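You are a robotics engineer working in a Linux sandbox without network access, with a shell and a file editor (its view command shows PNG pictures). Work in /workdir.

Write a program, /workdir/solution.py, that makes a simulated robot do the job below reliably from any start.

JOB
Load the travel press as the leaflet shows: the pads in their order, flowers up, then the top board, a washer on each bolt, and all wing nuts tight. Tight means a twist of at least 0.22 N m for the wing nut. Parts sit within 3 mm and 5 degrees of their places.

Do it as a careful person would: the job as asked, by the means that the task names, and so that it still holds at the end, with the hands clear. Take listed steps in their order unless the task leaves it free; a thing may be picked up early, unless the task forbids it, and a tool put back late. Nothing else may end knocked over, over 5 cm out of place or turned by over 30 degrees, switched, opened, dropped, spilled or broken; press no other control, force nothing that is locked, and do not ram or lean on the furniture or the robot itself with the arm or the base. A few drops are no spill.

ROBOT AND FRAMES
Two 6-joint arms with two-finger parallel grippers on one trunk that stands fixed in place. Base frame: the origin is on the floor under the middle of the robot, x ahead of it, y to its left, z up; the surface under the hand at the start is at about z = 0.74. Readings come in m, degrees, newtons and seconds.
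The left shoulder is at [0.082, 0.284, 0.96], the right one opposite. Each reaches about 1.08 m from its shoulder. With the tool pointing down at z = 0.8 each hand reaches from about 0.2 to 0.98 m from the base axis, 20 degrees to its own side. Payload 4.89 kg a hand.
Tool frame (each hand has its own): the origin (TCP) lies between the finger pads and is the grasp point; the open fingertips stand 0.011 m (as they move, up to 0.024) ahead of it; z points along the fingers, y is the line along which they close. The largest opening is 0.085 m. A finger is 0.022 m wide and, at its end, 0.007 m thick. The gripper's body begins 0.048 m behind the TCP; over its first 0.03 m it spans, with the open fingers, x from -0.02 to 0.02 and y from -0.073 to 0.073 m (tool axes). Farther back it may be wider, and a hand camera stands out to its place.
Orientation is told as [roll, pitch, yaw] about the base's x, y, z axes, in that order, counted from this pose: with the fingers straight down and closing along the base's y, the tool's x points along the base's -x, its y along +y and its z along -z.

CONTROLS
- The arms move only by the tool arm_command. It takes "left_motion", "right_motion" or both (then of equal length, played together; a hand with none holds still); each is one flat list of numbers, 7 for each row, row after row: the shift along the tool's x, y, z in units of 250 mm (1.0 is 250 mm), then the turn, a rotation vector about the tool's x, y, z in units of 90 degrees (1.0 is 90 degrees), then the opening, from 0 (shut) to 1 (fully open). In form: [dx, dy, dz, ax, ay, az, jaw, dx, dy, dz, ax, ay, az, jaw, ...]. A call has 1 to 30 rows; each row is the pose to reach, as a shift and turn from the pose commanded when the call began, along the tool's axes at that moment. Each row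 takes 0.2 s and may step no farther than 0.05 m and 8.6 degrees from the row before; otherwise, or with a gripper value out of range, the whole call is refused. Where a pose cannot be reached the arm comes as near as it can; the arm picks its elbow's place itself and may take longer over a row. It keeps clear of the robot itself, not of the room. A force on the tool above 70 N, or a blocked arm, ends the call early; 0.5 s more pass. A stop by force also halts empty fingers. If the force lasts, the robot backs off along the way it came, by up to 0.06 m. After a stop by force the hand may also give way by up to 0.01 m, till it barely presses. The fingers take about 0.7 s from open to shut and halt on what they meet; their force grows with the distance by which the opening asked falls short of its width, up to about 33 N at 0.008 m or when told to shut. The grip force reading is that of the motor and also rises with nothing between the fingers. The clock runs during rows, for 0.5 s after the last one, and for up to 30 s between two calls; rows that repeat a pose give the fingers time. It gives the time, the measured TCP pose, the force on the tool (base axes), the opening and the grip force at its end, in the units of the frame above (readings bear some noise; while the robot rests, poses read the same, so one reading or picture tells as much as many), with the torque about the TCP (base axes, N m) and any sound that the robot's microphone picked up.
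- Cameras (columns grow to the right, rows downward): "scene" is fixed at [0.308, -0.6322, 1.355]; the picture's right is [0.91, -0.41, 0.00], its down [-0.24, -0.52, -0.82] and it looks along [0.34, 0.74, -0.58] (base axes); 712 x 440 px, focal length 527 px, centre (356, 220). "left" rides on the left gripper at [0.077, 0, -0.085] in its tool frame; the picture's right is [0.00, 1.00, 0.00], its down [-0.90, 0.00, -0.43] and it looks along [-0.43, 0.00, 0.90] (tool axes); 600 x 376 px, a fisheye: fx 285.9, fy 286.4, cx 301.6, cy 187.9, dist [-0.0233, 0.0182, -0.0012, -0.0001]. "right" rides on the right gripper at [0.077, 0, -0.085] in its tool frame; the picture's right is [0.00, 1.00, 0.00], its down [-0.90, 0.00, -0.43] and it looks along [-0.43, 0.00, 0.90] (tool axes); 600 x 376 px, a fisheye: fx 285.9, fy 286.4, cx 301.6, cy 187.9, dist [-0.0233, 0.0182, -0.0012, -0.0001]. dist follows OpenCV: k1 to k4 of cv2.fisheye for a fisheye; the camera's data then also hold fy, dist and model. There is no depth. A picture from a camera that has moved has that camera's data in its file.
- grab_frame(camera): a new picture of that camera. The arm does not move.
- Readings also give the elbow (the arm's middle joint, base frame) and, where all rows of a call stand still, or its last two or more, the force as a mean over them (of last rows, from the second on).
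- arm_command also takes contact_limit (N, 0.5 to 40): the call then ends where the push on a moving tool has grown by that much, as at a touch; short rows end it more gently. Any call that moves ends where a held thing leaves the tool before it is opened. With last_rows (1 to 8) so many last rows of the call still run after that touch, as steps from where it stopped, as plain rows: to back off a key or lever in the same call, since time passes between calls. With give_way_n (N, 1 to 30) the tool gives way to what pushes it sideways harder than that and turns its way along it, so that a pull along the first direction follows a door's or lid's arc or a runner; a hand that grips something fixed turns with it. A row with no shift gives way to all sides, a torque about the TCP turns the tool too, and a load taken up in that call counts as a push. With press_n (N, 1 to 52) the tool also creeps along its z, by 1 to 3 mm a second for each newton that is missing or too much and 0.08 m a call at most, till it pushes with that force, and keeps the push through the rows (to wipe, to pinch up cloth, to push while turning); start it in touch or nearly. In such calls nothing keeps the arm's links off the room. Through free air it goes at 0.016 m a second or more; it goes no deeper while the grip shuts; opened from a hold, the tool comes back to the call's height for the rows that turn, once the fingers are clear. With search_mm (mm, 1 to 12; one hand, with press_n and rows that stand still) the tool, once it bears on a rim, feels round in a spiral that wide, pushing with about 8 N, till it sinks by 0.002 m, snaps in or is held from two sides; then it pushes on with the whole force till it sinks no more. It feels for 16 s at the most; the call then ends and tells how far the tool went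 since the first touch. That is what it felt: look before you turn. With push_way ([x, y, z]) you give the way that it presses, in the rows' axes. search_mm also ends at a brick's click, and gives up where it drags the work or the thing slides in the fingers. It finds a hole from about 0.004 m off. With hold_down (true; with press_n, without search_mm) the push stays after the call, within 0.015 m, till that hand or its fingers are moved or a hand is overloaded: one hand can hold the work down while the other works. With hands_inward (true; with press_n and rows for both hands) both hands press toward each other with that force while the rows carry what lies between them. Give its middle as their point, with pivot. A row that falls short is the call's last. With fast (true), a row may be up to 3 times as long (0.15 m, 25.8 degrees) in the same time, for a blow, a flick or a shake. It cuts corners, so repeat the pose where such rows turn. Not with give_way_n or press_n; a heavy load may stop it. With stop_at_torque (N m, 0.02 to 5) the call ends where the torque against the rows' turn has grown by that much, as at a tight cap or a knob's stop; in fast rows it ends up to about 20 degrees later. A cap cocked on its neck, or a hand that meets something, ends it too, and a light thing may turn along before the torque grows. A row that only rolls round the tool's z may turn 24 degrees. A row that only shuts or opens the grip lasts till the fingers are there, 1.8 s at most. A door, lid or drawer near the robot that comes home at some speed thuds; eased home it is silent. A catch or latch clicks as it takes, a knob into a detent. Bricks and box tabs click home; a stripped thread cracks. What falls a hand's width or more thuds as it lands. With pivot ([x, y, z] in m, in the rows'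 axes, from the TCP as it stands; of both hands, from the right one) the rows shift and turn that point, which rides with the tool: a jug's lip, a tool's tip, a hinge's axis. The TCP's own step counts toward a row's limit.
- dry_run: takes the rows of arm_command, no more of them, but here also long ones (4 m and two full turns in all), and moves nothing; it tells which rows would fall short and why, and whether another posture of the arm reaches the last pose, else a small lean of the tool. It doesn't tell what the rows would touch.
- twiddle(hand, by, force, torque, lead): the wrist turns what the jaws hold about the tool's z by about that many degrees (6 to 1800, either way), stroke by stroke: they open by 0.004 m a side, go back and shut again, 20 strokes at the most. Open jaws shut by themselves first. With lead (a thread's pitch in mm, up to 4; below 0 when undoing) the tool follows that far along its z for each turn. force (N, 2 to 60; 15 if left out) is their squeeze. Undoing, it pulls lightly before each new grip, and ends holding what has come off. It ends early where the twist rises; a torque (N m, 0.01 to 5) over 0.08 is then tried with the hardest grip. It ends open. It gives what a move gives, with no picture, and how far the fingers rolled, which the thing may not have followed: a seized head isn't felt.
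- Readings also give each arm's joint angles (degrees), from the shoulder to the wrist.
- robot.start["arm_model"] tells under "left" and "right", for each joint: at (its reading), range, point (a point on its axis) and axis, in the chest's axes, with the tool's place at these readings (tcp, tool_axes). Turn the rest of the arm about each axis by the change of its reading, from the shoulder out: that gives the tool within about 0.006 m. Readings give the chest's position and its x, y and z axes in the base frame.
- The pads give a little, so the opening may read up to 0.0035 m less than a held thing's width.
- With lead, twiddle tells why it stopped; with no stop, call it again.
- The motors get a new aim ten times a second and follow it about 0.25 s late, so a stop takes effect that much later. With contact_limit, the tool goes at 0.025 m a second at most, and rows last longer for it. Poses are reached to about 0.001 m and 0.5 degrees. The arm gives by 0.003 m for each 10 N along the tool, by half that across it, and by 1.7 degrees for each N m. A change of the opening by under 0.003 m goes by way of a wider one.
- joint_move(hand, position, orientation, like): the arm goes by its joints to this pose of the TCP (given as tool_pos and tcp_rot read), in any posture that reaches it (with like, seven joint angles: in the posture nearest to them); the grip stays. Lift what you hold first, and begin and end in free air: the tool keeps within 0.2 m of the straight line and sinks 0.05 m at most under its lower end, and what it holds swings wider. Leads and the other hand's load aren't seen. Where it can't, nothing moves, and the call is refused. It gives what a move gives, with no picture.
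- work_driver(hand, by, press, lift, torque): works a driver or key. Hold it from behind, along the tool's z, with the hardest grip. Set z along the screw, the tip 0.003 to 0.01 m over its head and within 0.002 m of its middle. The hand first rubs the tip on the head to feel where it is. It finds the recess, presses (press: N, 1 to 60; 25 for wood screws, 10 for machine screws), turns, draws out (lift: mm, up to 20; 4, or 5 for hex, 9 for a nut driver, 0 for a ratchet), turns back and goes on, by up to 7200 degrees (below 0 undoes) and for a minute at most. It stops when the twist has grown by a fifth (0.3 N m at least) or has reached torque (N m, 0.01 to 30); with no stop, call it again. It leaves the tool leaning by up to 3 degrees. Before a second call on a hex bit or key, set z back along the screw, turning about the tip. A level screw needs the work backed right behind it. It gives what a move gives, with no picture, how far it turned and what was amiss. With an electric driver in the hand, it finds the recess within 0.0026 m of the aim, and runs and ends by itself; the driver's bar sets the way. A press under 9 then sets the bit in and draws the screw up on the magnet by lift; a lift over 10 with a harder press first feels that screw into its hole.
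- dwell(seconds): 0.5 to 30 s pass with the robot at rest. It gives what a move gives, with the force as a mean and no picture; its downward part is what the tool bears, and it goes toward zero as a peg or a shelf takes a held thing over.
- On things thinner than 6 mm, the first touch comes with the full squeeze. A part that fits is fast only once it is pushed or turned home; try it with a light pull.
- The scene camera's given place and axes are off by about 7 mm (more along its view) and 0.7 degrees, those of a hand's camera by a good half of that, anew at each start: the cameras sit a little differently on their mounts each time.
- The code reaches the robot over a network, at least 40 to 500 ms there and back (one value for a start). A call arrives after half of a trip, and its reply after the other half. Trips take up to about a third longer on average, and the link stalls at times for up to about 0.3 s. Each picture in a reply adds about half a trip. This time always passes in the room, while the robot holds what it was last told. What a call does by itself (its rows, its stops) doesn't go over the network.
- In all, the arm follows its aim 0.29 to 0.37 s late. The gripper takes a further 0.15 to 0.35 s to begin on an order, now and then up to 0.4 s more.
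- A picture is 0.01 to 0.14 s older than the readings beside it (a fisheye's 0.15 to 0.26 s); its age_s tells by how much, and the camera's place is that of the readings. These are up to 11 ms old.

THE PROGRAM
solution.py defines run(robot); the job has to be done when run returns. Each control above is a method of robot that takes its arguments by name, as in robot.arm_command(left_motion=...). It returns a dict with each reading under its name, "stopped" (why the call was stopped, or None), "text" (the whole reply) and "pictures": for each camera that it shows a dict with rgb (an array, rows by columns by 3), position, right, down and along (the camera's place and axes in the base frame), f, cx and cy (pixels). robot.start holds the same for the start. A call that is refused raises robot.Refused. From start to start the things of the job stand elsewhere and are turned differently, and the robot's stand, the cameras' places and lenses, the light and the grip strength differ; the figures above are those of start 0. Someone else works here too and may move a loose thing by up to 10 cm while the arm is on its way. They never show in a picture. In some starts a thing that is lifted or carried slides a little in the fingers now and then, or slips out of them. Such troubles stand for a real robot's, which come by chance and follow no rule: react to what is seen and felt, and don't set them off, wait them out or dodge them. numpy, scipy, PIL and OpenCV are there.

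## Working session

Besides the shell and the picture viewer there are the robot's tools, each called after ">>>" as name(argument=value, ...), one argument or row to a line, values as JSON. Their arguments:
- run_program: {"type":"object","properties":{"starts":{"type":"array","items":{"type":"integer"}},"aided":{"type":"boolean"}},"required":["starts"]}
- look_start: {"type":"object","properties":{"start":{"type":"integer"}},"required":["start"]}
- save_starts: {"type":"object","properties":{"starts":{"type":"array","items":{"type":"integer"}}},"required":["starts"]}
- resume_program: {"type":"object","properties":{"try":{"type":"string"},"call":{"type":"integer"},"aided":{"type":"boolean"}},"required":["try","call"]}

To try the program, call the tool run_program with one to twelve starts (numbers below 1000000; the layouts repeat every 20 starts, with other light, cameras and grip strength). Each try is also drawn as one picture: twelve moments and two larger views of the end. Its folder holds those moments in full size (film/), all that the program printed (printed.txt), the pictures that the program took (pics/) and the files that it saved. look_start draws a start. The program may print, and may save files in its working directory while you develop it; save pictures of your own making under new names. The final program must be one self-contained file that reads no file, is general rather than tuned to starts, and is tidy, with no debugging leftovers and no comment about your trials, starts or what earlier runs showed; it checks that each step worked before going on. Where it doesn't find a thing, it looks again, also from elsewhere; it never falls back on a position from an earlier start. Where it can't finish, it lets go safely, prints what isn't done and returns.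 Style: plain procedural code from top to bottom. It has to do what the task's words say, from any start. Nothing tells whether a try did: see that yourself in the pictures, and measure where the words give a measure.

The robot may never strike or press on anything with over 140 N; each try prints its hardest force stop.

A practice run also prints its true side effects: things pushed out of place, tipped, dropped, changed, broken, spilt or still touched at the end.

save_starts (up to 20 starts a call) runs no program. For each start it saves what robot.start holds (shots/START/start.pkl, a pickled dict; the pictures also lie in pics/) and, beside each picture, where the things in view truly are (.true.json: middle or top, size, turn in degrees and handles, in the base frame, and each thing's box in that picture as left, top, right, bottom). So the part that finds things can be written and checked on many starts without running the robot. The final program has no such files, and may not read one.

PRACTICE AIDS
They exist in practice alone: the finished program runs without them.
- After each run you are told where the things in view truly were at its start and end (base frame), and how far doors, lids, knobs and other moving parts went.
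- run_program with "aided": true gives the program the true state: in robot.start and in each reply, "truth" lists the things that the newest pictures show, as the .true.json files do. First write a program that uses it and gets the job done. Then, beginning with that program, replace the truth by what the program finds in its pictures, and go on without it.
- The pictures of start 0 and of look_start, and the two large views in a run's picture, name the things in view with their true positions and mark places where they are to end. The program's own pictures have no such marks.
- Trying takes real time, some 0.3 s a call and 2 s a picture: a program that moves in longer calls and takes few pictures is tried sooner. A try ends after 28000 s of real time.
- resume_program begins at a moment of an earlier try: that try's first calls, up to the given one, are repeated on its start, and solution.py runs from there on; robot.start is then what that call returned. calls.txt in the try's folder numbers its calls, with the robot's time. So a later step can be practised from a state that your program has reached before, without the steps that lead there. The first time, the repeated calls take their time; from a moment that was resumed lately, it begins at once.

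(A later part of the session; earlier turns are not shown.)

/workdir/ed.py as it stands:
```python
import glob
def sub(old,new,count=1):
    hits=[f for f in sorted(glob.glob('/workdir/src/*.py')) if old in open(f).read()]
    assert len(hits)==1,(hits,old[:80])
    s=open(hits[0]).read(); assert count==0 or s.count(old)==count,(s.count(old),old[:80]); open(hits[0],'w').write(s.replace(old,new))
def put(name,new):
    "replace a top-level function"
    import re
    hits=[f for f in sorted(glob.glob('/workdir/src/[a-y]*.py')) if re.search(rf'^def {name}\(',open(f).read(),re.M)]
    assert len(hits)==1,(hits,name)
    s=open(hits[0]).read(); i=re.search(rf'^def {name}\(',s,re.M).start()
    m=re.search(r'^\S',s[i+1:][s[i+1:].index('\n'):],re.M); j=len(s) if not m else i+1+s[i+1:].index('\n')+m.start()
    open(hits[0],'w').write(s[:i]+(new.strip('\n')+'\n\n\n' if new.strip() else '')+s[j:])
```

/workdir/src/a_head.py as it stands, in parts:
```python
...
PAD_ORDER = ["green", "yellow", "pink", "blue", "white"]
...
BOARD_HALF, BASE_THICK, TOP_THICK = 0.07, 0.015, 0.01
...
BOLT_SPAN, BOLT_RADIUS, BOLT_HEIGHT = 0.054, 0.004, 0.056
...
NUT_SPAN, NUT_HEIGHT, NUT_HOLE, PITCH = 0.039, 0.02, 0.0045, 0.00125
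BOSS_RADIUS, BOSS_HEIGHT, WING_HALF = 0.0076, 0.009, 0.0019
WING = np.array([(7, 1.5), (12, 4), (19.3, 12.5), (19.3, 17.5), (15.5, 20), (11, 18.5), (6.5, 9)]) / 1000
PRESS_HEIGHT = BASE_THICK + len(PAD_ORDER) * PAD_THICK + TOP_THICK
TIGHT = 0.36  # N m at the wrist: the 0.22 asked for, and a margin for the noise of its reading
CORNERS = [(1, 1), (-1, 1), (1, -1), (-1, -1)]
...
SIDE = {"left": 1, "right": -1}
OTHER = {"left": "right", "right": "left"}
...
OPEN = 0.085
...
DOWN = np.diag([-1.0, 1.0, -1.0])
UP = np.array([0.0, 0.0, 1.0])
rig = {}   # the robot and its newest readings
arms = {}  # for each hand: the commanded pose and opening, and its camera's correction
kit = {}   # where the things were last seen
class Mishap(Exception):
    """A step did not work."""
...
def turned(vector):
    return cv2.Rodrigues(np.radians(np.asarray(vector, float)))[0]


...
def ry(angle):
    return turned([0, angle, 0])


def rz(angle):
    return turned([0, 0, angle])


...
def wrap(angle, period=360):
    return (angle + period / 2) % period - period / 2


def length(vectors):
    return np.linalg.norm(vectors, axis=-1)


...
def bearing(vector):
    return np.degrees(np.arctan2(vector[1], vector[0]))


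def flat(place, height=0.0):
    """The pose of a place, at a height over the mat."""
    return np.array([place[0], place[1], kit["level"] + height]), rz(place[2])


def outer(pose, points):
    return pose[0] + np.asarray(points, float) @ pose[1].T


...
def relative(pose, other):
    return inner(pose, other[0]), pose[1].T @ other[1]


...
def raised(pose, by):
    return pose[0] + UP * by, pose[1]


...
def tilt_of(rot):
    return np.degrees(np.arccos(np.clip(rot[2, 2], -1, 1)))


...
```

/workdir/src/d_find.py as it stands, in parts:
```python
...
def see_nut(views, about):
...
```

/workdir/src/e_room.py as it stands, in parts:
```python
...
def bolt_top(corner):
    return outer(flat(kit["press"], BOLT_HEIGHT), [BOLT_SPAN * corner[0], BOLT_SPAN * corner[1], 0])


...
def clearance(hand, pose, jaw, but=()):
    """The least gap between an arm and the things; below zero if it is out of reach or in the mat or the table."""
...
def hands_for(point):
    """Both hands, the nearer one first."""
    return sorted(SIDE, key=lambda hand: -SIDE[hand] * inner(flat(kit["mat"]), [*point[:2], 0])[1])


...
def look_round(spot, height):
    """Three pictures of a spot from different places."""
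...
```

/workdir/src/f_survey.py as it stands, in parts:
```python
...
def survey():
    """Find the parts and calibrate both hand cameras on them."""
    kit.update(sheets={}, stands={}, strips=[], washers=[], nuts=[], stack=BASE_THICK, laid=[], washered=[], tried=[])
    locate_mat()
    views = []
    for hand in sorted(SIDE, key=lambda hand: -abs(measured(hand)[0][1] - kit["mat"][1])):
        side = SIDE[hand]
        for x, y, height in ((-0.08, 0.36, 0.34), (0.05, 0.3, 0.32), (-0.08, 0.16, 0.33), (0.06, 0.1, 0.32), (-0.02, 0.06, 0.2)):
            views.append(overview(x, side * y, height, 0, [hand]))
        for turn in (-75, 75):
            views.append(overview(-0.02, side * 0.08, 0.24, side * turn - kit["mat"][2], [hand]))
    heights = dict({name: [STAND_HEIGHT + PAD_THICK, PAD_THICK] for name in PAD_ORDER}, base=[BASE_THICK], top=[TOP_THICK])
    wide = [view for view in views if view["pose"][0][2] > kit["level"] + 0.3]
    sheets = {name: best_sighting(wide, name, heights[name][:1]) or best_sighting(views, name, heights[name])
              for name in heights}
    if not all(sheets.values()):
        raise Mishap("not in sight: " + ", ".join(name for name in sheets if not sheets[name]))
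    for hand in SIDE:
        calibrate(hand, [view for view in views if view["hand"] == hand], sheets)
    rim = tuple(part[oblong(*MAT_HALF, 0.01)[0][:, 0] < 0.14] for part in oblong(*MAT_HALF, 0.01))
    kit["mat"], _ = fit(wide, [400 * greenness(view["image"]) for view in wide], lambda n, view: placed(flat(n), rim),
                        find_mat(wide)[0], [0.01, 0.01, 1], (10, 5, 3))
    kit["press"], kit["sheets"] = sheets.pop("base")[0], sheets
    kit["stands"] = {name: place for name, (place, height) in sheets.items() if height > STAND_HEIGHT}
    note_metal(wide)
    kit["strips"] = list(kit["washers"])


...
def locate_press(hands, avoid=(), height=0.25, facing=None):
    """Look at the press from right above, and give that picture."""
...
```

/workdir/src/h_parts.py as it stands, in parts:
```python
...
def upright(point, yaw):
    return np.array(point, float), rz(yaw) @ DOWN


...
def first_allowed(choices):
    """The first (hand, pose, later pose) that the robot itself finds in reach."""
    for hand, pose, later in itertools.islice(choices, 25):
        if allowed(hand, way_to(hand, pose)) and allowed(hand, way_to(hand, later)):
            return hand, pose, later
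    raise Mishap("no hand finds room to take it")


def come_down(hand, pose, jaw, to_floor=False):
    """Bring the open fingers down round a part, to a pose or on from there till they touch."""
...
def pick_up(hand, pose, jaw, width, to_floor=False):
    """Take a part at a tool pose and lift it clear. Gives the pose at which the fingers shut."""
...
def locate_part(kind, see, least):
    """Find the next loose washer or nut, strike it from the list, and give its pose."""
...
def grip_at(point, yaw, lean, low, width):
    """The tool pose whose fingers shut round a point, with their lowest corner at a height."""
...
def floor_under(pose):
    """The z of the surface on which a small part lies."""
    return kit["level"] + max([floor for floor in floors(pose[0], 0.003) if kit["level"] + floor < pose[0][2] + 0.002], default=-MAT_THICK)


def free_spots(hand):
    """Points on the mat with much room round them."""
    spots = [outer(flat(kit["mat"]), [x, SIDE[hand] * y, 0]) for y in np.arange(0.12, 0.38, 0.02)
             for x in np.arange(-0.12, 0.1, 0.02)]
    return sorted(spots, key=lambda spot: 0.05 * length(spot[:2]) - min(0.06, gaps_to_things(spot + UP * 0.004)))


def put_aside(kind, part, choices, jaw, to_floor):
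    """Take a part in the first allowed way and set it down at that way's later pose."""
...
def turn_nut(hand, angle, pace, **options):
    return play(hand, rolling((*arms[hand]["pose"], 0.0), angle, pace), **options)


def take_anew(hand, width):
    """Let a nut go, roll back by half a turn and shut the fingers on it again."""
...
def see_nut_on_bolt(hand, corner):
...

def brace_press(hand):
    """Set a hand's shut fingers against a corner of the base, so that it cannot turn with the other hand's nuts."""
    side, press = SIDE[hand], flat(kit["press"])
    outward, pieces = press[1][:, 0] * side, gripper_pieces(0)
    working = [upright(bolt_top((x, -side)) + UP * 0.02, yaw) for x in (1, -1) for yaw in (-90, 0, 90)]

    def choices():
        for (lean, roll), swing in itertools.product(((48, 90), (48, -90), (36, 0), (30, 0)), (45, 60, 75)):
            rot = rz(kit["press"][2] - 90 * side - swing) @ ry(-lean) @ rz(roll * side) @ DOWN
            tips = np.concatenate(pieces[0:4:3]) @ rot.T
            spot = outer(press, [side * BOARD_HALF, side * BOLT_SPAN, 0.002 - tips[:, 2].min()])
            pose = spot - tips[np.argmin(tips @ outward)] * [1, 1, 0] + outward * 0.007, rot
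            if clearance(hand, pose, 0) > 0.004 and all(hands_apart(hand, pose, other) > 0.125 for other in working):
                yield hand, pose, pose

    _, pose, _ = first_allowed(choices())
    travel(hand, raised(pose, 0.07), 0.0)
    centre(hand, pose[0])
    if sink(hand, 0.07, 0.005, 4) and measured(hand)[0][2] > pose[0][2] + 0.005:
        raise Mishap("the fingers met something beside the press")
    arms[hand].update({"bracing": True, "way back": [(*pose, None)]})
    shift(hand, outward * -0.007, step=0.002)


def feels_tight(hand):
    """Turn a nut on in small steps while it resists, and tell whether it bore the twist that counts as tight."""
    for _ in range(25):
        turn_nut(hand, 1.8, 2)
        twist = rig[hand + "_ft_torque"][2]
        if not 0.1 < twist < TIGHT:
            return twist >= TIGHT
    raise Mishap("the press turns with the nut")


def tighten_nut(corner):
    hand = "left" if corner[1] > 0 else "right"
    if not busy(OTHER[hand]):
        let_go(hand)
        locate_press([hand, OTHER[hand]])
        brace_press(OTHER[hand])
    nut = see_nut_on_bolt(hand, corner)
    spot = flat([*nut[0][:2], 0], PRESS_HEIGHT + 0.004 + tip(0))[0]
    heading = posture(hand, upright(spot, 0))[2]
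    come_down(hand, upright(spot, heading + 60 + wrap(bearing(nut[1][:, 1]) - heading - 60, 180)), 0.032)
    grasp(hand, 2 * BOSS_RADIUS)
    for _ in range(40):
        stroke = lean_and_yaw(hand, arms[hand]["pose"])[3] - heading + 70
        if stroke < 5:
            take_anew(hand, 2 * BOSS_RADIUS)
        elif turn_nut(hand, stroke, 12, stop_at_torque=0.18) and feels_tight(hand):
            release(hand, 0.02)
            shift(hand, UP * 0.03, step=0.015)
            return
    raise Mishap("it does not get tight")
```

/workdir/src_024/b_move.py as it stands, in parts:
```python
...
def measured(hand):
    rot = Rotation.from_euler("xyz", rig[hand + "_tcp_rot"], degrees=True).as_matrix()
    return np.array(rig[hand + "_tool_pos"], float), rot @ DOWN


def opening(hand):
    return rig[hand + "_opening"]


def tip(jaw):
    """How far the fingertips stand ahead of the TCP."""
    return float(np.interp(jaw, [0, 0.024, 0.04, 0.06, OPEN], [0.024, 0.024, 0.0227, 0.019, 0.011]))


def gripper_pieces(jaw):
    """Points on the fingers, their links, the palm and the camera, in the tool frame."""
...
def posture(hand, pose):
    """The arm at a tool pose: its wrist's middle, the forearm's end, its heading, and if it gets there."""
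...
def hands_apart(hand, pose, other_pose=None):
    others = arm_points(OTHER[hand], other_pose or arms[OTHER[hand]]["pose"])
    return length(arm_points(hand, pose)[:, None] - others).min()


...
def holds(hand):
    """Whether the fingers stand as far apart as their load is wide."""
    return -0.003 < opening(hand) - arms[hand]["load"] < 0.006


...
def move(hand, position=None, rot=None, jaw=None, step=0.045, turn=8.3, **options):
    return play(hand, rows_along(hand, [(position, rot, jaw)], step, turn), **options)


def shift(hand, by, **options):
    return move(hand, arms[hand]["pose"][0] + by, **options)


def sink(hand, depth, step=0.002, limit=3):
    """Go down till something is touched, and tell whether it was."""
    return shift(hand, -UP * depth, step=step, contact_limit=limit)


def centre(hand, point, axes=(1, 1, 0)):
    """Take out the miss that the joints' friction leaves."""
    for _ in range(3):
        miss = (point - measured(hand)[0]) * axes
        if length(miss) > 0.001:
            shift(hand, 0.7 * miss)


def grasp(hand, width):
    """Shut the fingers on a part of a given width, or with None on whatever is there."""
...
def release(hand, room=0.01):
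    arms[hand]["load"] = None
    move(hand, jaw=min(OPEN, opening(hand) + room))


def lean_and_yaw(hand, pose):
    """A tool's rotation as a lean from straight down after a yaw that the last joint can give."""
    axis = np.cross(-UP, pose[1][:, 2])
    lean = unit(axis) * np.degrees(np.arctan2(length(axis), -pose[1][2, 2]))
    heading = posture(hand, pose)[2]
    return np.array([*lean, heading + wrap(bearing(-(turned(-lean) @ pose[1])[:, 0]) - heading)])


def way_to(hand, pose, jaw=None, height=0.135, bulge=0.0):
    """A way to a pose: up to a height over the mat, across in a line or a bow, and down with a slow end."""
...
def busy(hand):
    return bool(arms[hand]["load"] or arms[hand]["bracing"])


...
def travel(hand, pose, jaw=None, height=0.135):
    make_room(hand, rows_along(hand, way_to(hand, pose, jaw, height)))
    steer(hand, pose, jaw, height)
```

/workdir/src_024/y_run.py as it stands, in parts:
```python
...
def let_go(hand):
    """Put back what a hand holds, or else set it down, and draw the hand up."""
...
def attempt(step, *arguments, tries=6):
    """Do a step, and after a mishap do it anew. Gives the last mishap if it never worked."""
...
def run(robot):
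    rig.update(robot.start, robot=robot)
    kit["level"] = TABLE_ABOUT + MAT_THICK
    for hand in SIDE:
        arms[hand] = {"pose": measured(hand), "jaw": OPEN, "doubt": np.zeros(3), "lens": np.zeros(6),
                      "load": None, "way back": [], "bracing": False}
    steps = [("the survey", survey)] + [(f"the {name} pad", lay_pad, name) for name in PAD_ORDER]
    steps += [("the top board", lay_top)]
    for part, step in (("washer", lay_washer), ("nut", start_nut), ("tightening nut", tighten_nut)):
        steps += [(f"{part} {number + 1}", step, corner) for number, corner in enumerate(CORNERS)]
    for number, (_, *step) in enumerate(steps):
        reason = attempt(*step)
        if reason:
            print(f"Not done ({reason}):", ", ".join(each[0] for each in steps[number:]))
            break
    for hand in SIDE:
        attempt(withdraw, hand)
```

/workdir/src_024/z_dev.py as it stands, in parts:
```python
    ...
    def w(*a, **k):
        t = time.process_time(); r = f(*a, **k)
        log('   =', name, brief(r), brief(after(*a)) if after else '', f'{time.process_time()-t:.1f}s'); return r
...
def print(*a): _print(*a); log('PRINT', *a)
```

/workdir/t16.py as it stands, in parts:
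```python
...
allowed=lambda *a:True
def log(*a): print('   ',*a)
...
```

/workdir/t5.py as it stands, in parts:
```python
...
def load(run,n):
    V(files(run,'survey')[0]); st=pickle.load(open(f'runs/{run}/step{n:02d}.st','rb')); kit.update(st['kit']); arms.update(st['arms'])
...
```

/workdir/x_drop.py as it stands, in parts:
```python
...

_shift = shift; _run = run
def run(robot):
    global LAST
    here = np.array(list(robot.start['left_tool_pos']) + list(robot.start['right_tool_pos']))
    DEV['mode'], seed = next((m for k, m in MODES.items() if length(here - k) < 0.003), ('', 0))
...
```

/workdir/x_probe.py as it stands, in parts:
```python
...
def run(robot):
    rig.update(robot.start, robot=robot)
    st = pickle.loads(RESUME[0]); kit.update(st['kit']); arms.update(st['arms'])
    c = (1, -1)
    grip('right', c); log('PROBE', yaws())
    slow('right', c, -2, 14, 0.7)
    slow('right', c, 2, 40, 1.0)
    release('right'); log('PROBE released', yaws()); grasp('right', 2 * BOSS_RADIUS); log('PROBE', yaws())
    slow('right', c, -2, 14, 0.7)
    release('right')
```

```bash
cd /workdir && cat > e42.py <<'E'
from ed import *
put('brace_press','''
def brace_press(hand):
    """Set a hand's shut fingers beside a corner of the base, so that it cannot turn with the other hand's nuts."""
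    side, press = SIDE[hand], flat(kit["press"])
    outward = press[1][:, 0] * side
    working = [upright(bolt_top((x, -side)) + UP * 0.02, yaw) for x in (1, -1) for yaw in (-90, 0, 90)]

    def choices():
        for (lean, roll), swing in itertools.product(((48, 90), (48, -90), (36, 0), (30, 0)), (45, 60, 75)):
            rot = rz(kit["press"][2] - 90 * side - swing) @ ry(-lean) @ rz(roll * side) @ DOWN
            tips = fingertips((0, rot))
            spot = outer(press, [side * BOARD_HALF, side * BOLT_SPAN, 0.002 - tips[:, 2].min()])
            pose = spot - tips[np.argmin(tips @ outward)] * [1, 1, 0] + outward * 0.007, rot
            if clearance(hand, pose, 0) > 0.004 and all(hands_apart(hand, pose, other) > 0.125 for other in working):
                yield hand, pose, pose

    _, pose, _ = first_allowed(choices())
    travel(hand, raised(pose, 0.07), 0.0)
    centre(hand, pose[0])
    if sink(hand, 0.07, 0.005, 4) and measured(hand)[0][2] > pose[0][2] + 0.005:
        raise Mishap("the fingers met something beside the press")
    arms[hand].update({"bracing": True, "way back": [(*pose, None)]})


def fingertips(pose):
    return outer(pose, np.concatenate(gripper_pieces(0)[0:4:3]))


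def square_press(hand, corner, yaw):
    """Push the base with the bracing fingers till it has a yaw, about the nut that the other hand holds."""
    outward = rz(yaw)[:, 0] * SIDE[hand]
    edge = measured(OTHER[hand])[0] @ outward + BOARD_HALF - SIDE[hand] * corner[0] * BOLT_SPAN
    gap = (fingertips(arms[hand]["pose"]) @ outward).min() - edge
    shift(hand, -outward * np.clip(gap + 0.0015, 0, 0.02), step=0.002)
''')
put('tighten_nut','''
def tighten_nut(corner, yaw):
    """Run a nut down and turn it tight, gripped by its boss. Gives the angle by which it turned."""
    hand = "left" if corner[1] > 0 else "right"
    if not busy(OTHER[hand]):
        let_go(hand)
        locate_press([hand, OTHER[hand]])
        brace_press(OTHER[hand])
    nut = see_nut_on_bolt(hand, corner)
    spot = flat([*nut[0][:2], 0], PRESS_HEIGHT + 0.004 + tip(0))[0]
    heading = posture(hand, upright(spot, 0))[2]
    roll = 60 + wrap(bearing(nut[1][:, 1]) - BOSS_FLAT - heading - 60, 180)
    come_down(hand, upright(spot, heading + roll), 0.032)
    grasp(hand, 2 * BOSS_RADIUS)
    square_press(OTHER[hand], corner, yaw)
    for _ in range(40):
        stroke = lean_and_yaw(hand, arms[hand]["pose"])[3] - heading + 70
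        if stroke < 5:
            take_anew(hand, 2 * BOSS_RADIUS)
            roll += 180
        elif turn_nut(hand, stroke, 2 if corner in kit["snug"] else 12, stop_at_torque=0.18) and feels_tight(hand):
            angle = heading + roll - lean_and_yaw(hand, measured(hand))[3]
            log("turned", corner, angle)
            kit["snug"].append(corner)
            release(hand, 0.02)
            shift(hand, UP * 0.03, step=0.015)
            return angle
    raise Mishap("a nut does not get tight")


def tighten_nuts():
    """Go round the nuts till all four are found tight one after the other, since tightening one can ease another."""
    yaw, firm = kit["press"][2], 0
    for corner in CORNERS * 5:
        firm = firm + 1 if tighten_nut(corner, yaw) < 12 else 0
        if firm == len(CORNERS):
            return
    raise Mishap("the nuts do not stay tight")
''')
sub('''    for part, step in (("washer", lay_washer), ("nut", start_nut), ("tightening nut", tighten_nut)):
        steps += [(f"{part} {number + 1}", step, corner) for number, corner in enumerate(CORNERS)]
''','''    for part, step in (("washer", lay_washer), ("nut", start_nut)):
        steps += [(f"{part} {number + 1}", step, corner) for number, corner in enumerate(CORNERS)]
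    steps += [("tightening", tighten_nuts)]
''')
sub('laid=[], washered=[], tried=[])','laid=[], washered=[], snug=[], tried=[])')
sub('BOSS_RADIUS, BOSS_HEIGHT, WING_HALF = 0.0076, 0.009, 0.0019\n','BOSS_RADIUS, BOSS_HEIGHT, WING_HALF = 0.0076, 0.009, 0.0019\nBOSS_FLAT = 22  # the angle between the wings and a pair of flats on the nut\'s boss\n')
sub("kit.update(st['kit']); arms.update","kit.update(snug=[]); kit.update(st['kit']); arms.update")
E
python e42.py
cat > x_break.py <<'E'
_tn = tighten_nuts
def tighten_nuts():
    _tn()
    call('dwell', seconds=20); log('DONE TIGHT')
tighten_nuts.__name__='tighten_nuts'
E
cat > mkprobe.py <<'E'
import pickle,sys,glob
# mkprobe.py run:mode ... -> x_probe.py ; the survey is taken over from that run
M={}
for a in sys.argv[1:]:
    run,m=a.split(':'); d=pickle.load(open(glob.glob(f'runs/{run}/s001*.pkl')[0],'rb'))['r']
    M[tuple(list(d['left_tool_pos'])+list(d['right_tool_pos']))]=(m,int(run.split('start')[1]),open(f'runs/{run}/step02.st','rb').read())
    print(run,m,d['left_tool_pos'],d['right_tool_pos'])
open('x_probe.py','w').write(f'MODES={M!r}\n'+open('probes.py').read())
E
cat > probes.py <<'E'
TR = []
_c2 = call
def call(control, **a):
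    r = _c2(control, **a)
    if r.get('truth'): TR[:] = [t for t in r['truth'] if 'yaw' in t]
    return r
def true_near(name, p):
    t = min((t for t in TR if name in t['name']), key=lambda t: length(np.array(t['centre']) - p)); return np.array(t['centre']), t['yaw'], t['tilt']
def run(robot):
    here = np.array(list(robot.start['left_tool_pos']) + list(robot.start['right_tool_pos']))
    mode, seed, st = MODES[min(MODES, key=lambda k: length(here - k))]; st = pickle.loads(st); DEV['rng'] = np.random.default_rng(seed + SEED)
    rig.update(robot.start, robot=robot); kit.update(st['kit'], snug=[]); log('MODE', mode)
    for hand in SIDE: arms[hand] = {"pose": measured(hand), "jaw": OPEN, "doubt": np.zeros(3), "lens": st['arms'][hand]['lens'], "load": None, "way back": [], "bracing": False}
    globals()['p_' + mode.split('-')[0]](*mode.split('-')[1:])
SEED = 0
def jaws(hand, *mm, **o):
    play(hand, [(*arms[hand]['pose'], j / 1000) for j in mm], **o)
def p_washer(variants):
    hand = 'right'; w = locate_part('washers', see_washer, 0.5)
    pose = grip_at(w[0], 0, 0, w[0][2] - 0.004, 0.024); pick_up(hand, pose, 0.036, 0.024)
    spot = free_spots(hand)[0] + UP * 0.001
    travel(hand, upright(spot + UP * 0.025, 0)); release(hand); shift(hand, UP * 0.02)
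    for v in variants:
        spot, _, tilt = true_near('washer', spot); lean = 20 if v in 'FH' else 0
        pose = grip_at(spot, 0, 0, kit['level'] + 0.0005, 0.024)
        if lean: rot = ry(lean) @ DOWN; pose = spot - UP * 0.0005 - rot @ [-0.011, 0, 0.024], rot
        jaw = 0.028 if v in 'DG' else 0.036
        move(hand, *raised(pose, 0.005), jaw, step=0.01); centre(hand, pose[0]); sink(hand, 0.009, 0.0012); z = measured(hand)[0][2]
        if v == 'A': jaws(hand, 0)
        if v in 'BF': jaws(hand, 32, 28, 24, 20, 20)
        if v == 'C': shift(hand, -UP * 0.004, step=0.002); jaws(hand, 32, 28, 24, 20, 20)
        if v == 'D': jaws(hand, 20, 20)
        if v == 'E': jaws(hand, 36, 36, 36, 36, 36, 0, 0, 0, 0, 0, press_n=12)
        if v == 'G': shift(hand, UP * 0.0006); jaws(hand, 21, 21)
        if v == 'H': shift(hand, -UP * 0.002, step=0.002); jaws(hand, 0)
        if v == 'I': shift(hand, -UP * 0.007, step=0.002); jaws(hand, 0)
        o1, f1, z1 = opening(hand), rig[hand + '_force'][2], measured(hand)[0][2]
        shift(hand, UP * 0.02, step=0.005); o2 = opening(hand); g2 = rig[hand + '_gripper_force']; t2 = true_near('washer', spot); o3 = None
        if t2[0][2] > spot[2] + 0.005:
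            shift(hand, [0.02, 0, 0]); shift(hand, [-0.02, 0, 0]); move(hand, raised(pose, 0.003)[0], step=0.005); jaws(hand, 0); o3 = opening(hand)
        print(v, 'touch', round(z, 4), 'shut', o1, f1, round(z1, 4), 'lifted', o2, g2, t2, 'full squeeze', o3)
        jaws(hand, 36); shift(hand, UP * 0.008)
def p_nut(variants):
    for _ in range(6):
        nut = locate_part('nuts', see_nut, 0.38)
        if tilt_of(nut[1]) > 50: break
    hand = hands_for(nut[0])[0]; floor = floor_under(nut); wings = bearing(nut[1][:, 1])
    for lean, turn, aside in itertools.product((0, -25, 25), (0, 180), (0, 0.005, -0.005)):
        p, rot = grip_at(nut[0], wings + turn, lean, floor + 0.0005, NUT_HEIGHT); pose = p + rot[:, 0] * aside, rot
        if clearance(hand, pose, 0.03) > 0 and allowed(hand, way_to(hand, pose)): break
    put_aside('nuts', nut, iter([(hand, pose, (pose[0] + free_spots(hand)[0] - [*nut[0][:2], floor], rot))]), lambda p: 0.03, True)
    about = kit['nuts'].pop(0)
    for v in variants:
        score, nut = see_nut(look_round(about, 0.16), about); about = nut[0]; floor = floor_under(nut); wings = bearing(nut[1][:, 1])
        tips = outer(nut, [0, 0, 0.005]) - UP * abs(nut[1][2, 1]) * NUT_SPAN / 2
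        size = dict(A=15, B=15, C=15, D=0, E=25, F=40, G=25)[v]
        for lean, flip in itertools.product((size, -size), (90, -90)):
            pose = grip_at(tips, wings + flip, lean, floor + 0.0005, NUT_SPAN); within = relative(pose, nut)
            if abs(np.degrees(np.arctan2(within[1][0, 2], -within[1][2, 2]))) < tilt_of(nut[1]) + 3 and allowed(hand, way_to(hand, pose)): break
        come_down(hand, pose, 0.049, True)
        if v in 'ADF': jaws(hand, 0)
        if v in 'BE': jaws(hand, 45, 41, 37, 34, 34)
        if v in 'CG': shift(hand, -UP * 0.003, step=0.002); jaws(hand, 0)
        o1, f1 = opening(hand), rig[hand + '_force'][2]; low = arms[hand]['pose']
        shift(hand, UP * 0.02, step=0.005); o2 = opening(hand); t2 = true_near('nut', about)
        print(v, round(score, 2), 'tilt', round(tilt_of(nut[1])), 'roll', round(np.degrees(np.arcsin(nut[1][2, 1]))), 'shut', o1, f1, 'lifted', o2, t2)
        move(hand, raised(pose, 0.002)[0], step=0.005) if o2 > 0.036 else None
        jaws(hand, 55); shift(hand, UP * 0.03)
_play = play
def play(hand, rows, **o):
    if arms[hand]['load'] and DEV.get('left') is not None and not o:
        n = DEV['left']
        if len(rows) < n:
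            DEV['left'] -= len(rows)
        else:
            DEV['left'] = None; _play(hand, rows[:n]); load = arms[hand]['load']; arms[hand]['load'] = None; p, rot = arms[hand]['pose']; log('DROP', p)
            if load < 0.01: move(hand, jaw=0.012); move(hand, p - rot[:, 2] * 0.035, step=0.018)
            else: move(hand, jaw=load + 0.01)
            arms[hand]['load'] = load; move(hand, jaw=0.0)
    return _play(hand, rows, **o)
def p_drop(*plan):
    plan = dict((a[0], int(a[1:])) for a in plan)
    for name in PAD_ORDER + ['top']:
        DEV['left'] = plan.get(name[0])
        reason = attempt(lay_pad, name, tries=4) if name != 'top' else attempt(lay_top, tries=4)
        if reason: print('FAILED', name, reason); break
        plan.pop(name[0], 0)
        if not plan: break
E
python mkprobe.py 024_start0:washer-BCDEFGHI 024_start49:nut-ABCDEFG 024_start3:drop-g18 024_start6:drop-g9 && python mk.py extra=x_probe.py; grep -c . runs/024_start3/log.txt; awk '/^STEP 2 /{p=1} /^STEP 3 /{p=0} p' runs/024_start41/log.txt | cut -c1-170
```

```text
024_start0 washer-BCDEFGHI [0.5645, 0.3673, 1.0534] [0.5476, -0.12, 1.0732]
024_start49 nut-ABCDEFG [0.5254, 0.3439, 1.0145] [0.5269, -0.1911, 1.0605]
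024_start3 drop-g18 [0.5387, 0.1554, 1.0902] [0.6703, -0.3576, 1.0337]
024_start6 drop-g9 [0.7075, 0.2878, 1.0124] [0.5385, -0.2791, 1.0309]
1929 lines
unused: ['__doc__', 'p_drop', 'p_nut', 'p_washer']
418
STEP 2 lay_pad ('green',) call 60
62 114.1 lay_pad/take_pad/locate_sheet/look_down/look_near/look/travel/steer l [726.5,282.0,897.4] [-0.2,15.1,-20.1] [0.5,0.1,0.3] T 0.03 o 85.4 0.3  
64 PIC s016_left_look_down.pkl 
   = locate_sheet [[0.6771, 0.2999, 3.0433], 0.028]  3.0s
   = choose_hold {'hand': 'right', 'side': 90, 'roll': 1, 'turn': 0, 'slope': 52, 'tilt': 27, 'offset': -0.01, 'depth': 0.016, 'swing': 0}  0.5s
66 122.7 lay_pad/take_pad/make_room/steer l [459.1,520.1,999.7] [-0.1,0.0,0.0] [0.1,0.2,0.7] T 0.03 o 85.4 0.0  
67 128.6 lay_pad/take_pad/travel/steer r [690.5,233.9,812.3] [37.9,0.0,3.1] [-0.8,0.1,0.9] T -0.02 o 36.6 0.0  
68 130.7 lay_pad/take_pad/sink r [690.7,235.2,787.4] [37.9,0.0,3.1] [0.4,0.0,0.3] T 0.0 o 36.6 0.1  
69 132.4 lay_pad/take_pad r [689.6,249.2,787.7] [37.9,0.0,3.0] [-0.1,0.0,-0.3] T 0.02 o 36.6 0.0  
70 134.7 lay_pad/take_pad r [689.6,243.5,824.0] [61.0,0.1,3.2] [0.4,0.8,-0.2] T -0.02 o 4.5 6.9  | green[676,305,791]-87,27
71 136.0 lay_pad/take_pad r [689.6,243.5,824.4] [61.3,0.2,3.1] [0.4,0.2,1.2] T -0.04 o 4.0 41.0 >> stopped in row 2 (right hand): the held thing left the tool; the comman
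72 137.9 lay_pad/take_pad r [690.5,243.0,823.6] [61.4,0.1,3.1] [-0.1,0.8,1.8] T -0.06 o 4.0 40.5  | green[676,308,790]-86,27
73 139.1 lay_pad/take_pad/grasp r [690.5,243.0,823.6] [61.4,0.1,3.1] [-0.9,1.5,1.2] T -0.02 o 4.0 41.2  
74 140.6 lay_pad/take_pad r [690.9,243.7,852.9] [61.0,0.0,3.1] [1.2,-0.1,-0.4] T 0.02 o 4.0 40.5  | green[677,308,817]-86,29
76 146.0 lay_pad/set_pad_down/travel/steer r [612.4,-67.9,885.5] [59.8,0.2,0.2] [-0.5,0.1,0.2] T 0.01 o 4.0 41.0  | green[602,-4,848]-89,30
78 150.1 lay_pad/set_pad_down/locate_press/look_near/look/travel/steer l [600.9,180.3,914.1] [-0.2,14.1,51.0] [0.8,0.8,-0.2] T 0.02 o 85.4 0.1  
80 PIC s017_left_locate_press.pkl 
   = see_press True [0.602, 0.12, 0.0584] 0.6s
81 154.6 lay_pad/set_pad_down r [612.5,61.8,884.2] [59.7,0.2,0.2] [-0.5,0.2,-0.8] T 0.01 o 4.0 40.8  | green[602,125,847]-89,30
83 PIC s018_left_set_pad_down.pkl 
hold share 0.9375
   = measure_hold True [-0.0095, 0.0122, -0.848] 0.1s
84 157.6 lay_pad/set_pad_down r [611.4,58.5,886.9] [59.7,-0.5,-0.3] [0.2,0.1,-0.1] T -0.02 o 4.0 40.7  | green[602,122,849]-90,30
85 160.7 lay_pad/set_pad_down r [612.0,58.3,836.9] [59.7,-0.5,-0.8] [0.0,0.3,0.0] T -0.02 o 4.0 40.8  | green[603,122,800]-90,30
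86 162.2 lay_pad/set_pad_down r [610.8,62.7,834.9] [59.7,-0.5,-0.8] [0.9,0.1,-0.9] T -0.03 o 4.0 40.7  | green[602,127,798]-90,30
87 164.5 lay_pad/set_pad_down r [611.6,58.5,796.4] [44.8,-0.1,-0.5] [-0.1,-0.2,-0.4] T -0.03 o 23.3 0.0  | green[602,121,773]-90,7
88 166.4 lay_pad/set_pad_down r [611.4,38.7,795.4] [44.8,-0.2,-0.5] [-0.5,-0.5,0.8] T -0.01 o 23.3 0.0  | green[602,122,766]-90,0
89 168.0 lay_pad/set_pad_down r [609.5,-20.5,876.2] [44.9,-0.2,-0.6] [0.3,0.8,-0.2] T -0.03 o 23.3 0.1  
91 170.1 lay_pad/check_press/locate_press/look_near/look/travel/steer l [635.4,161.2,898.2] [-0.2,14.1,51.0] [-0.2,-0.2,0.2] T 0.01 o 85.4 0.1  
93 PIC s019_left_locate_press.pkl 
   = see_press True [0.6023, 0.1201, 0.0233] 0.3s
pad off green [-0.0003  0.0019 -0.0472] 0.8472222222222222
94 173.3  l [635.4,161.3,898.2] [-0.2,14.1,51.0] [-0.5,-0.2,-0.3] T 0.03 o 85.4 0.0  
```

```bash
cd /workdir && python - <<'E'
s=open('probes.py').read()
s=s.replace("def run(robot):\n","_run = run\ndef run(robot):\n    if robot.start['time_s'] > 50 or min(length(np.array(list(robot.start['left_tool_pos']) + list(robot.start['right_tool_pos'])) - k) for k in MODES) > 0.004: return _run(robot)\n",1)
open('probes.py','w').write(s)
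E
python mkprobe.py 024_start0:washer-BCDEFGHI 024_start49:nut-ABCDEFG 024_start3:drop-g24 024_start6:drop-g9 024_start44:drop-g18 && python mk.py extra=x_probe.py resume=024_start41:16
```

```text
024_start0 washer-BCDEFGHI [0.5645, 0.3673, 1.0534] [0.5476, -0.12, 1.0732]
024_start49 nut-ABCDEFG [0.5254, 0.3439, 1.0145] [0.5269, -0.1911, 1.0605]
024_start3 drop-g24 [0.5387, 0.1554, 1.0902] [0.6703, -0.3576, 1.0337]
024_start6 drop-g9 [0.7075, 0.2878, 1.0124] [0.5385, -0.2791, 1.0309]
024_start44 drop-g18 [0.5669, 0.4732, 1.0869] [0.5572, -0.062, 1.0803]
024_start41 16 call 626
1931 lines
unused: ['__doc__', 'p_drop', 'p_nut', 'p_washer']
```

>>> run_program(
  starts=[0,49,3,6,44],
  aided=true,
)

```text
start 0: the program ran to its end; ended at 133 s after 78 calls; force stops 0; side effects: none; picture: runs/025_start0/film.png
truly, at the start (base frame, m): green blotting pad middle [0.727, 0.3, 0.775], turned -87.0 degrees; yellow blotting pad middle [0.57, 0.455, 0.775], turned -94.0 degrees; pink blotting pad middle [0.727, 0.455, 0.775], turned -88.0 degrees; blue blotting pad middle [0.57, 0.3, 0.775], turned -92.0 degrees; white blotting pad middle [0.727, -0.215, 0.775], turned -86.0 degrees; travel press top middle [0.72, -0.055, 0.765], turned -90.0 degrees; washer middle [0.598, -0.02, 0.758], turned -90.0 degrees; washer middle [0.598, -0.086, 0.758], turned -90.0 degrees; washer middle [0.598, -0.152, 0.758], turned -90.0 degrees; washer middle [0.598, -0.218, 0.758], turned -90.0 degrees; wing nut middle [0.519, 0.16, 0.759], turned 35.0 degrees; wing nut middle [0.667, -0.298, 0.759], turned 136.0 degrees; wing nut middle [0.483, -0.082, 0.75], turned -114.0 degrees; wing nut middle [0.503, 0.031, 0.759], turned -100.0 degrees; travel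 press work board middle [0.652, 0.12, 0.756], turned -90.0 degrees; travel press base middle [0.652, 0.12, 0.777], turned -90.0 degrees
truly, at the end (base frame, m): green blotting pad middle [0.727, 0.3, 0.775], turned -87.0 degrees; yellow blotting pad middle [0.57, 0.455, 0.775], turned -94.0 degrees; pink blotting pad middle [0.727, 0.455, 0.775], turned -88.0 degrees; blue blotting pad middle [0.57, 0.3, 0.775], turned -92.0 degrees; white blotting pad middle [0.727, -0.215, 0.775], turned -86.0 degrees; travel press top middle [0.72, -0.055, 0.765], turned -90.0 degrees; washer middle [0.598, -0.02, 0.758], turned -90.0 degrees; washer middle [0.598, -0.086, 0.758], turned -90.0 degrees; washer middle [0.598, -0.152, 0.758], turned -90.0 degrees; washer middle [0.531, -0.162, 0.75], turned -86.0 degrees; wing nut middle [0.519, 0.16, 0.759], turned 35.0 degrees; wing nut middle [0.667, -0.298, 0.759], turned 136.0 degrees; wing nut middle [0.483, -0.082, 0.75], turned -114.0 degrees; wing nut middle [0.503, 0.031, 0.759], turned -100.0 degrees; travel press base middle [0.652, 0.12, 0.777], turned -90.0 degrees; travel press work board middle [0.652, 0.12, 0.756], turned -90.0 degrees
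B touch 0.772 shut 0.019 7.6 0.7747 lifted 0.0202 0.0 (array([ 0.533, -0.161,  0.75 ]), -90.0, 0) full squeeze None
C touch 0.7718 shut 0.0205 15.9 0.7747 lifted 0.0196 0.1 (array([ 0.533, -0.161,  0.75 ]), -90.0, 0) full squeeze None
D touch 0.7727 shut 0.0199 6.1 0.775 lifted 0.0197 0.0 (array([ 0.533, -0.161,  0.75 ]), -90.0, 0) full squeeze None
E touch 0.7719 shut 0.0 10.6 0.7746 lifted 0.0 26.4 (array([ 0.533, -0.161,  0.75 ]), -90.0, 0) full squeeze None
F touch 0.7742 shut 0.0235 2.7 0.7755 lifted 0.0199 0.1 (array([ 0.532, -0.161,  0.75 ]), -91.0, 0) full squeeze None
G touch 0.7729 shut 0.021 5.1 0.7745 lifted 0.0204 0.0 (array([ 0.532, -0.161,  0.75 ]), -91.0, 0) full squeeze None
H touch 0.7744 shut 0.0235 8.9 0.7754 lifted 0.0 26.6 (array([ 0.531, -0.163,  0.75 ]), -86.0, 0) full squeeze None
I touch 0.772 shut 0.0015 26.1 0.7747 lifted 0.0 26.7 (array([ 0.531, -0.162,  0.75 ]), -86.0, 0) full squeeze None

start 49: the program crashed; ended at 99 s after 52 calls; force stops 0; side effects: travel press board is still touched; picture: runs/025_start49/film.png
truly, at the start (base frame, m): green blotting pad middle [0.627, 0.3, 0.775], turned -87.0 degrees; yellow blotting pad middle [0.47, 0.455, 0.775], turned -94.0 degrees; pink blotting pad middle [0.627, 0.455, 0.775], turned -88.0 degrees; blue blotting pad middle [0.47, 0.3, 0.775], turned -92.0 degrees; white blotting pad middle [0.627, -0.215, 0.775], turned -86.0 degrees; travel press top middle [0.62, -0.055, 0.765], turned -90.0 degrees; washer middle [0.498, -0.02, 0.758], turned -90.0 degrees; washer middle [0.498, -0.086, 0.758], turned -90.0 degrees; washer middle [0.498, -0.152, 0.758], turned -90.0 degrees; washer middle [0.498, -0.218, 0.758], turned -90.0 degrees; wing nut middle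 [0.441, 0.207, 0.759], turned -72.0 degrees; wing nut middle [0.639, -0.319, 0.747], turned -39.0 degrees; wing nut middle [0.442, -0.189, 0.759], turned -49.0 degrees; wing nut middle [0.443, -0.316, 0.75], turned 3.0 degrees; travel press work board middle [0.552, 0.12, 0.756], turned -90.0 degrees; travel press base middle [0.552, 0.12, 0.777], turned -90.0 degrees
truly, at the end (base frame, m): green blotting pad middle [0.627, 0.3, 0.775], turned -87.0 degrees; yellow blotting pad middle [0.47, 0.455, 0.775], turned -94.0 degrees; pink blotting pad middle [0.627, 0.455, 0.775], turned -88.0 degrees; blue blotting pad middle [0.47, 0.3, 0.775], turned -92.0 degrees; white blotting pad middle [0.627, -0.215, 0.775], turned -86.0 degrees; travel press top middle [0.62, -0.055, 0.765], turned -90.0 degrees; washer middle [0.498, -0.02, 0.758], turned -90.0 degrees; washer middle [0.498, -0.086, 0.758], turned -90.0 degrees; washer middle [0.498, -0.152, 0.758], turned -90.0 degrees; washer middle [0.498, -0.218, 0.758], turned -90.0 degrees; wing nut middle [0.441, 0.207, 0.759], turned -72.0 degrees; wing nut middle [0.639, -0.319, 0.747], turned -39.0 degrees; wing nut middle [0.442, -0.189, 0.759], turned -49.0 degrees; wing nut middle [0.443, -0.316, 0.75], turned 3.0 degrees; travel press base middle [0.552, 0.12, 0.777], turned -90.0 degrees; travel press work board middle [0.552, 0.12, 0.756], turned -90.0 degrees
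Traceback (most recent call last):
  File "solution.py", line 1856, in run
    globals()['p_' + mode.split('-')[0]](*mode.split('-')[1:])
    ~~~~~~~~~~~~~~~~~~~~~~~~~~~~~~~~~~~~^^^^^^^^^^^^^^^^^^^^^^
  File "solution.py", line 1893, in p_nut
    put_aside('nuts', nut, iter([(hand, pose, (pose[0] + free_spots(hand)[0] - [*nut[0][:2], floor], rot))]), lambda p: 0.03, True)
    ~~~~~~~~~^^^^^^^^^^^^^^^^^^^^^^^^^^^^^^^^^^^^^^^^^^^^^^^^^^^^^^^^^^^^^^^^^^^^^^^^^^^^^^^^^^^^^^^^^^^^^^^^^^^^^^^^^^^^^^^^^^^^^^
  File "solution.py", line 1481, in put_aside
    within = relative(pick_up(hand, pose, jaw(pose), None, to_floor), part)
                      ~~~~~~~^^^^^^^^^^^^^^^^^^^^^^^^^^^^^^^^^^^^^^^
  File "solution.py", line 1318, in pick_up
    come_down(hand, pose, jaw, to_floor)
    ~~~~~~~~~^^^^^^^^^^^^^^^^^^^^^^^^^^^
  File "solution.py", line 1311, in come_down
    raise Mishap("the fingers met something on the way down")
<run_path>.Mishap: the fingers met something on the way down

start 3: the program ran to its end; ended at 0 s after 0 calls; force stops 0; side effects: none; picture: runs/025_start3/film.png
truly, at the start (base frame, m): green blotting pad middle [0.677, 0.2, 0.775], turned -87.0 degrees; yellow blotting pad middle [0.52, 0.355, 0.775], turned -94.0 degrees; pink blotting pad middle [0.677, 0.355, 0.775], turned -88.0 degrees; blue blotting pad middle [0.52, 0.2, 0.775], turned -92.0 degrees; white blotting pad middle [0.677, -0.315, 0.775], turned -86.0 degrees; travel press top middle [0.67, -0.155, 0.765], turned -90.0 degrees; washer middle [0.548, -0.12, 0.758], turned -90.0 degrees; washer middle [0.548, -0.186, 0.758], turned -90.0 degrees; washer middle [0.548, -0.252, 0.758], turned -90.0 degrees; washer middle [0.548, -0.318, 0.758], turned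 -90.0 degrees; wing nut middle [0.617, -0.248, 0.759], turned -176.0 degrees; wing nut middle [0.478, -0.32, 0.759], turned -113.0 degrees; wing nut middle [0.542, -0.072, 0.759], turned 0.0 degrees; wing nut middle [0.477, -0.073, 0.759], turned -120.0 degrees; travel press base middle [0.602, 0.02, 0.777], turned -90.0 degrees; travel press work board middle [0.602, 0.02, 0.756], turned -90.0 degrees
truly, at the end (base frame, m): green blotting pad middle [0.677, 0.2, 0.775], turned -87.0 degrees; yellow blotting pad middle [0.52, 0.355, 0.775], turned -94.0 degrees; pink blotting pad middle [0.677, 0.355, 0.775], turned -88.0 degrees; blue blotting pad middle [0.52, 0.2, 0.775], turned -92.0 degrees; white blotting pad middle [0.677, -0.315, 0.775], turned -86.0 degrees; travel press top middle [0.67, -0.155, 0.765], turned -90.0 degrees; washer middle [0.548, -0.12, 0.758], turned -90.0 degrees; washer middle [0.548, -0.186, 0.758], turned -90.0 degrees; washer middle [0.548, -0.252, 0.758], turned -90.0 degrees; washer middle [0.548, -0.318, 0.758], turned -90.0 degrees; wing nut middle [0.617, -0.248, 0.759], turned -176.0 degrees; wing nut middle [0.478, -0.32, 0.759], turned -113.0 degrees; wing nut middle [0.542, -0.072, 0.759], turned 0.0 degrees; wing nut middle [0.477, -0.073, 0.759], turned -120.0 degrees; travel press base middle [0.602, 0.02, 0.777], turned -90.0 degrees; travel press work board middle [0.602, 0.02, 0.756], turned -90.0 degrees

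start 6: the program ran to its end; ended at 0 s after 0 calls; force stops 0; side effects: none; picture: runs/025_start6/film.png
truly, at the start (base frame, m): green blotting pad middle [0.627, 0.2, 0.775], turned -87.0 degrees; yellow blotting pad middle [0.47, 0.355, 0.775], turned -94.0 degrees; pink blotting pad middle [0.627, 0.355, 0.775], turned -88.0 degrees; blue blotting pad middle [0.47, 0.2, 0.775], turned -92.0 degrees; white blotting pad middle [0.627, -0.315, 0.775], turned -86.0 degrees; travel press top middle [0.62, -0.155, 0.765], turned -90.0 degrees; washer middle [0.498, -0.12, 0.758], turned -90.0 degrees; washer middle [0.498, -0.186, 0.758], turned -90.0 degrees; washer middle [0.498, -0.252, 0.758], turned -90.0 degrees; washer middle [0.498, -0.318, 0.758], turned -90.0 degrees; wing nut middle [0.494, -0.391, 0.759], turned -58.0 degrees; wing nut middle [0.428, 0.021, 0.759], turned -123.0 degrees; wing nut middle [0.423, -0.147, 0.759], turned 170.0 degrees; wing nut middle [0.404, -0.316, 0.759], turned -88.0 degrees; travel press work board middle [0.552, 0.02, 0.756], turned -90.0 degrees; travel press base middle [0.552, 0.02, 0.777], turned -90.0 degrees
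truly, at the end (base frame, m): green blotting pad middle [0.627, 0.2, 0.775], turned -87.0 degrees; yellow blotting pad middle [0.47, 0.355, 0.775], turned -94.0 degrees; pink blotting pad middle [0.627, 0.355, 0.775], turned -88.0 degrees; blue blotting pad middle [0.47, 0.2, 0.775], turned -92.0 degrees; white blotting pad middle [0.627, -0.315, 0.775], turned -86.0 degrees; travel press top middle [0.62, -0.155, 0.765], turned -90.0 degrees; washer middle [0.498, -0.12, 0.758], turned -90.0 degrees; washer middle [0.498, -0.186, 0.758], turned -90.0 degrees; washer middle [0.498, -0.252, 0.758], turned -90.0 degrees; washer middle [0.498, -0.318, 0.758], turned -90.0 degrees; wing nut middle [0.494, -0.391, 0.759], turned -58.0 degrees; wing nut middle [0.428, 0.021, 0.759], turned -123.0 degrees; wing nut middle [0.423, -0.147, 0.759], turned 170.0 degrees; wing nut middle [0.404, -0.316, 0.759], turned -88.0 degrees; travel press work board middle [0.552, 0.02, 0.756], turned -90.0 degrees; travel press base middle [0.552, 0.02, 0.777], turned -90.0 degrees

start 44: the program ran to its end; ended at 0 s after 0 calls; force stops 0; side effects: none; picture: runs/025_start44/film.png
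truly, at the start (base frame, m): green blotting pad middle [0.677, 0.35, 0.775], turned -87.0 degrees; yellow blotting pad middle [0.52, 0.505, 0.775], turned -94.0 degrees; pink blotting pad middle [0.677, 0.505, 0.775], turned -88.0 degrees; blue blotting pad middle [0.52, 0.35, 0.775], turned -92.0 degrees; white blotting pad middle [0.677, -0.165, 0.775], turned -86.0 degrees; travel press top middle [0.67, -0.005, 0.765], turned -90.0 degrees; washer middle [0.548, 0.03, 0.758], turned -90.0 degrees; washer middle [0.548, -0.036, 0.758], turned -90.0 degrees; washer middle [0.548, -0.102, 0.758], turned -90.0 degrees; washer middle [0.548, -0.168, 0.758], turned -90.0 degrees; wing nut middle [0.431, -0.061, 0.75], turned -63.0 degrees; wing nut middle [0.413, 0.09, 0.75], turned 105.0 degrees; wing nut middle [0.496, 0.049, 0.759], turned 115.0 degrees; wing nut middle [0.489, -0.028, 0.759], turned 132.0 degrees; travel press base middle [0.602, 0.17, 0.777], turned -90.0 degrees; travel press work board middle [0.602, 0.17, 0.756], turned -90.0 degrees
truly, at the end (base frame, m): green blotting pad middle [0.677, 0.35, 0.775], turned -87.0 degrees; yellow blotting pad middle [0.52, 0.505, 0.775], turned -94.0 degrees; pink blotting pad middle [0.677, 0.505, 0.775], turned -88.0 degrees; blue blotting pad middle [0.52, 0.35, 0.775], turned -92.0 degrees; white blotting pad middle [0.677, -0.165, 0.775], turned -86.0 degrees; travel press top middle [0.67, -0.005, 0.765], turned -90.0 degrees; washer middle [0.548, 0.03, 0.758], turned -90.0 degrees; washer middle [0.548, -0.036, 0.758], turned -90.0 degrees; washer middle [0.548, -0.102, 0.758], turned -90.0 degrees; washer middle [0.548, -0.168, 0.758], turned -90.0 degrees; wing nut middle [0.431, -0.061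, 0.75], turned -63.0 degrees; wing nut middle [0.413, 0.09, 0.75], turned 105.0 degrees; wing nut middle [0.496, 0.049, 0.759], turned 115.0 degrees; wing nut middle [0.489, -0.028, 0.759], turned 132.0 degrees; travel press base middle [0.602, 0.17, 0.777], turned -90.0 degrees; travel press work board middle [0.602, 0.17, 0.756], turned -90.0 degrees
```

```bash
cd /workdir && for r in runs/01[2-9]* runs/02[0-4]*; do [ -f $r/log.txt ] || continue; n=$(grep -c '^STEP' $r/log.txt); m=$(grep -c '^DROP' $r/log.txt); echo "${r:5} steps $n drops $m: $(grep '^PRINT.*slipped' $r/log.txt | sed 's/PRINT //; s/ - the part slipped out of the fingers//' | tr '\n' ';')"; done | awk '$5=="0:"' | cut -c1-150 | paste - - | column -t -s$'\t' | cut -c1-200
```

```text
bash: column: command not found
```

```bash
cd /workdir && for r in runs/01[2-9]* runs/02[0-4]*; do [ -f $r/log.txt ] || continue; n=$(grep -c '^STEP' $r/log.txt); m=$(grep -c '^DROP' $r/log.txt); echo "${r:5} st $n d $m: $(grep '^PRINT.*slipped' $r/log.txt | sed 's/PRINT //; s/ - the part slipped out of the fingers//' | tr '\n' ';')"; done | awk '$5=="0:" && $3>0' | cut -c1-120 | sed 's/ d 0:/:/; s/_start/_/' | tr '\n' '|'
```

```text
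012_2 st 7: |013_2 st 1: |014_2 st 21: |015_0 st 1: |015_1 st 8: |015_12 st 16: start_nut (1, -1);|015_13 st 5: |015_15 st 13: lay_washer (-1, -1);|015_17 st 4: |015_18 st 18: |015_19 st 14: start_nut (1, 1);|015_3 st 9: |015_4 st 7: |015_5 st 7: |015_9 st 20: |016_0 st 12: |016_1 st 12: |016_12 st 12: |016_13 st 4: lay_pad green;|016_15 st 12: |016_17 st 12: |016_18 st 12: |016_19 st 12: |016_3 st 12: |016_4 st 12: |016_5 st 12: |016_9 st 12: |017_9 st 10: start_nut (-1, -1);|018_20 st 21: |018_22 st 21: |018_26 st 5: lay_pad yellow;|018_27 st 23: |018_28 st 23: |018_30 st 21: |018_31 st 21: |018_32 st 21: |018_33 st 5: |018_34 st 21: |018_35 st 21: |018_38 st 21: |021_0 st 7: |021_1 st 7: |021_12 st 7: |021_13 st 7: lay_pad pink;|021_16 st 7: |021_17 st 7: |021_4 st 7: |021_5 st 7: |021_6 st 7: |024_41 st 21: |024_44 st 21: |024_45 st 21: |024_49 st 21: |024_53 st 17: lay_top;start_nut (-1, -1);|024_56 st 21: |024_57 st 21: |024_59 st 4: lay_pad green;|
```

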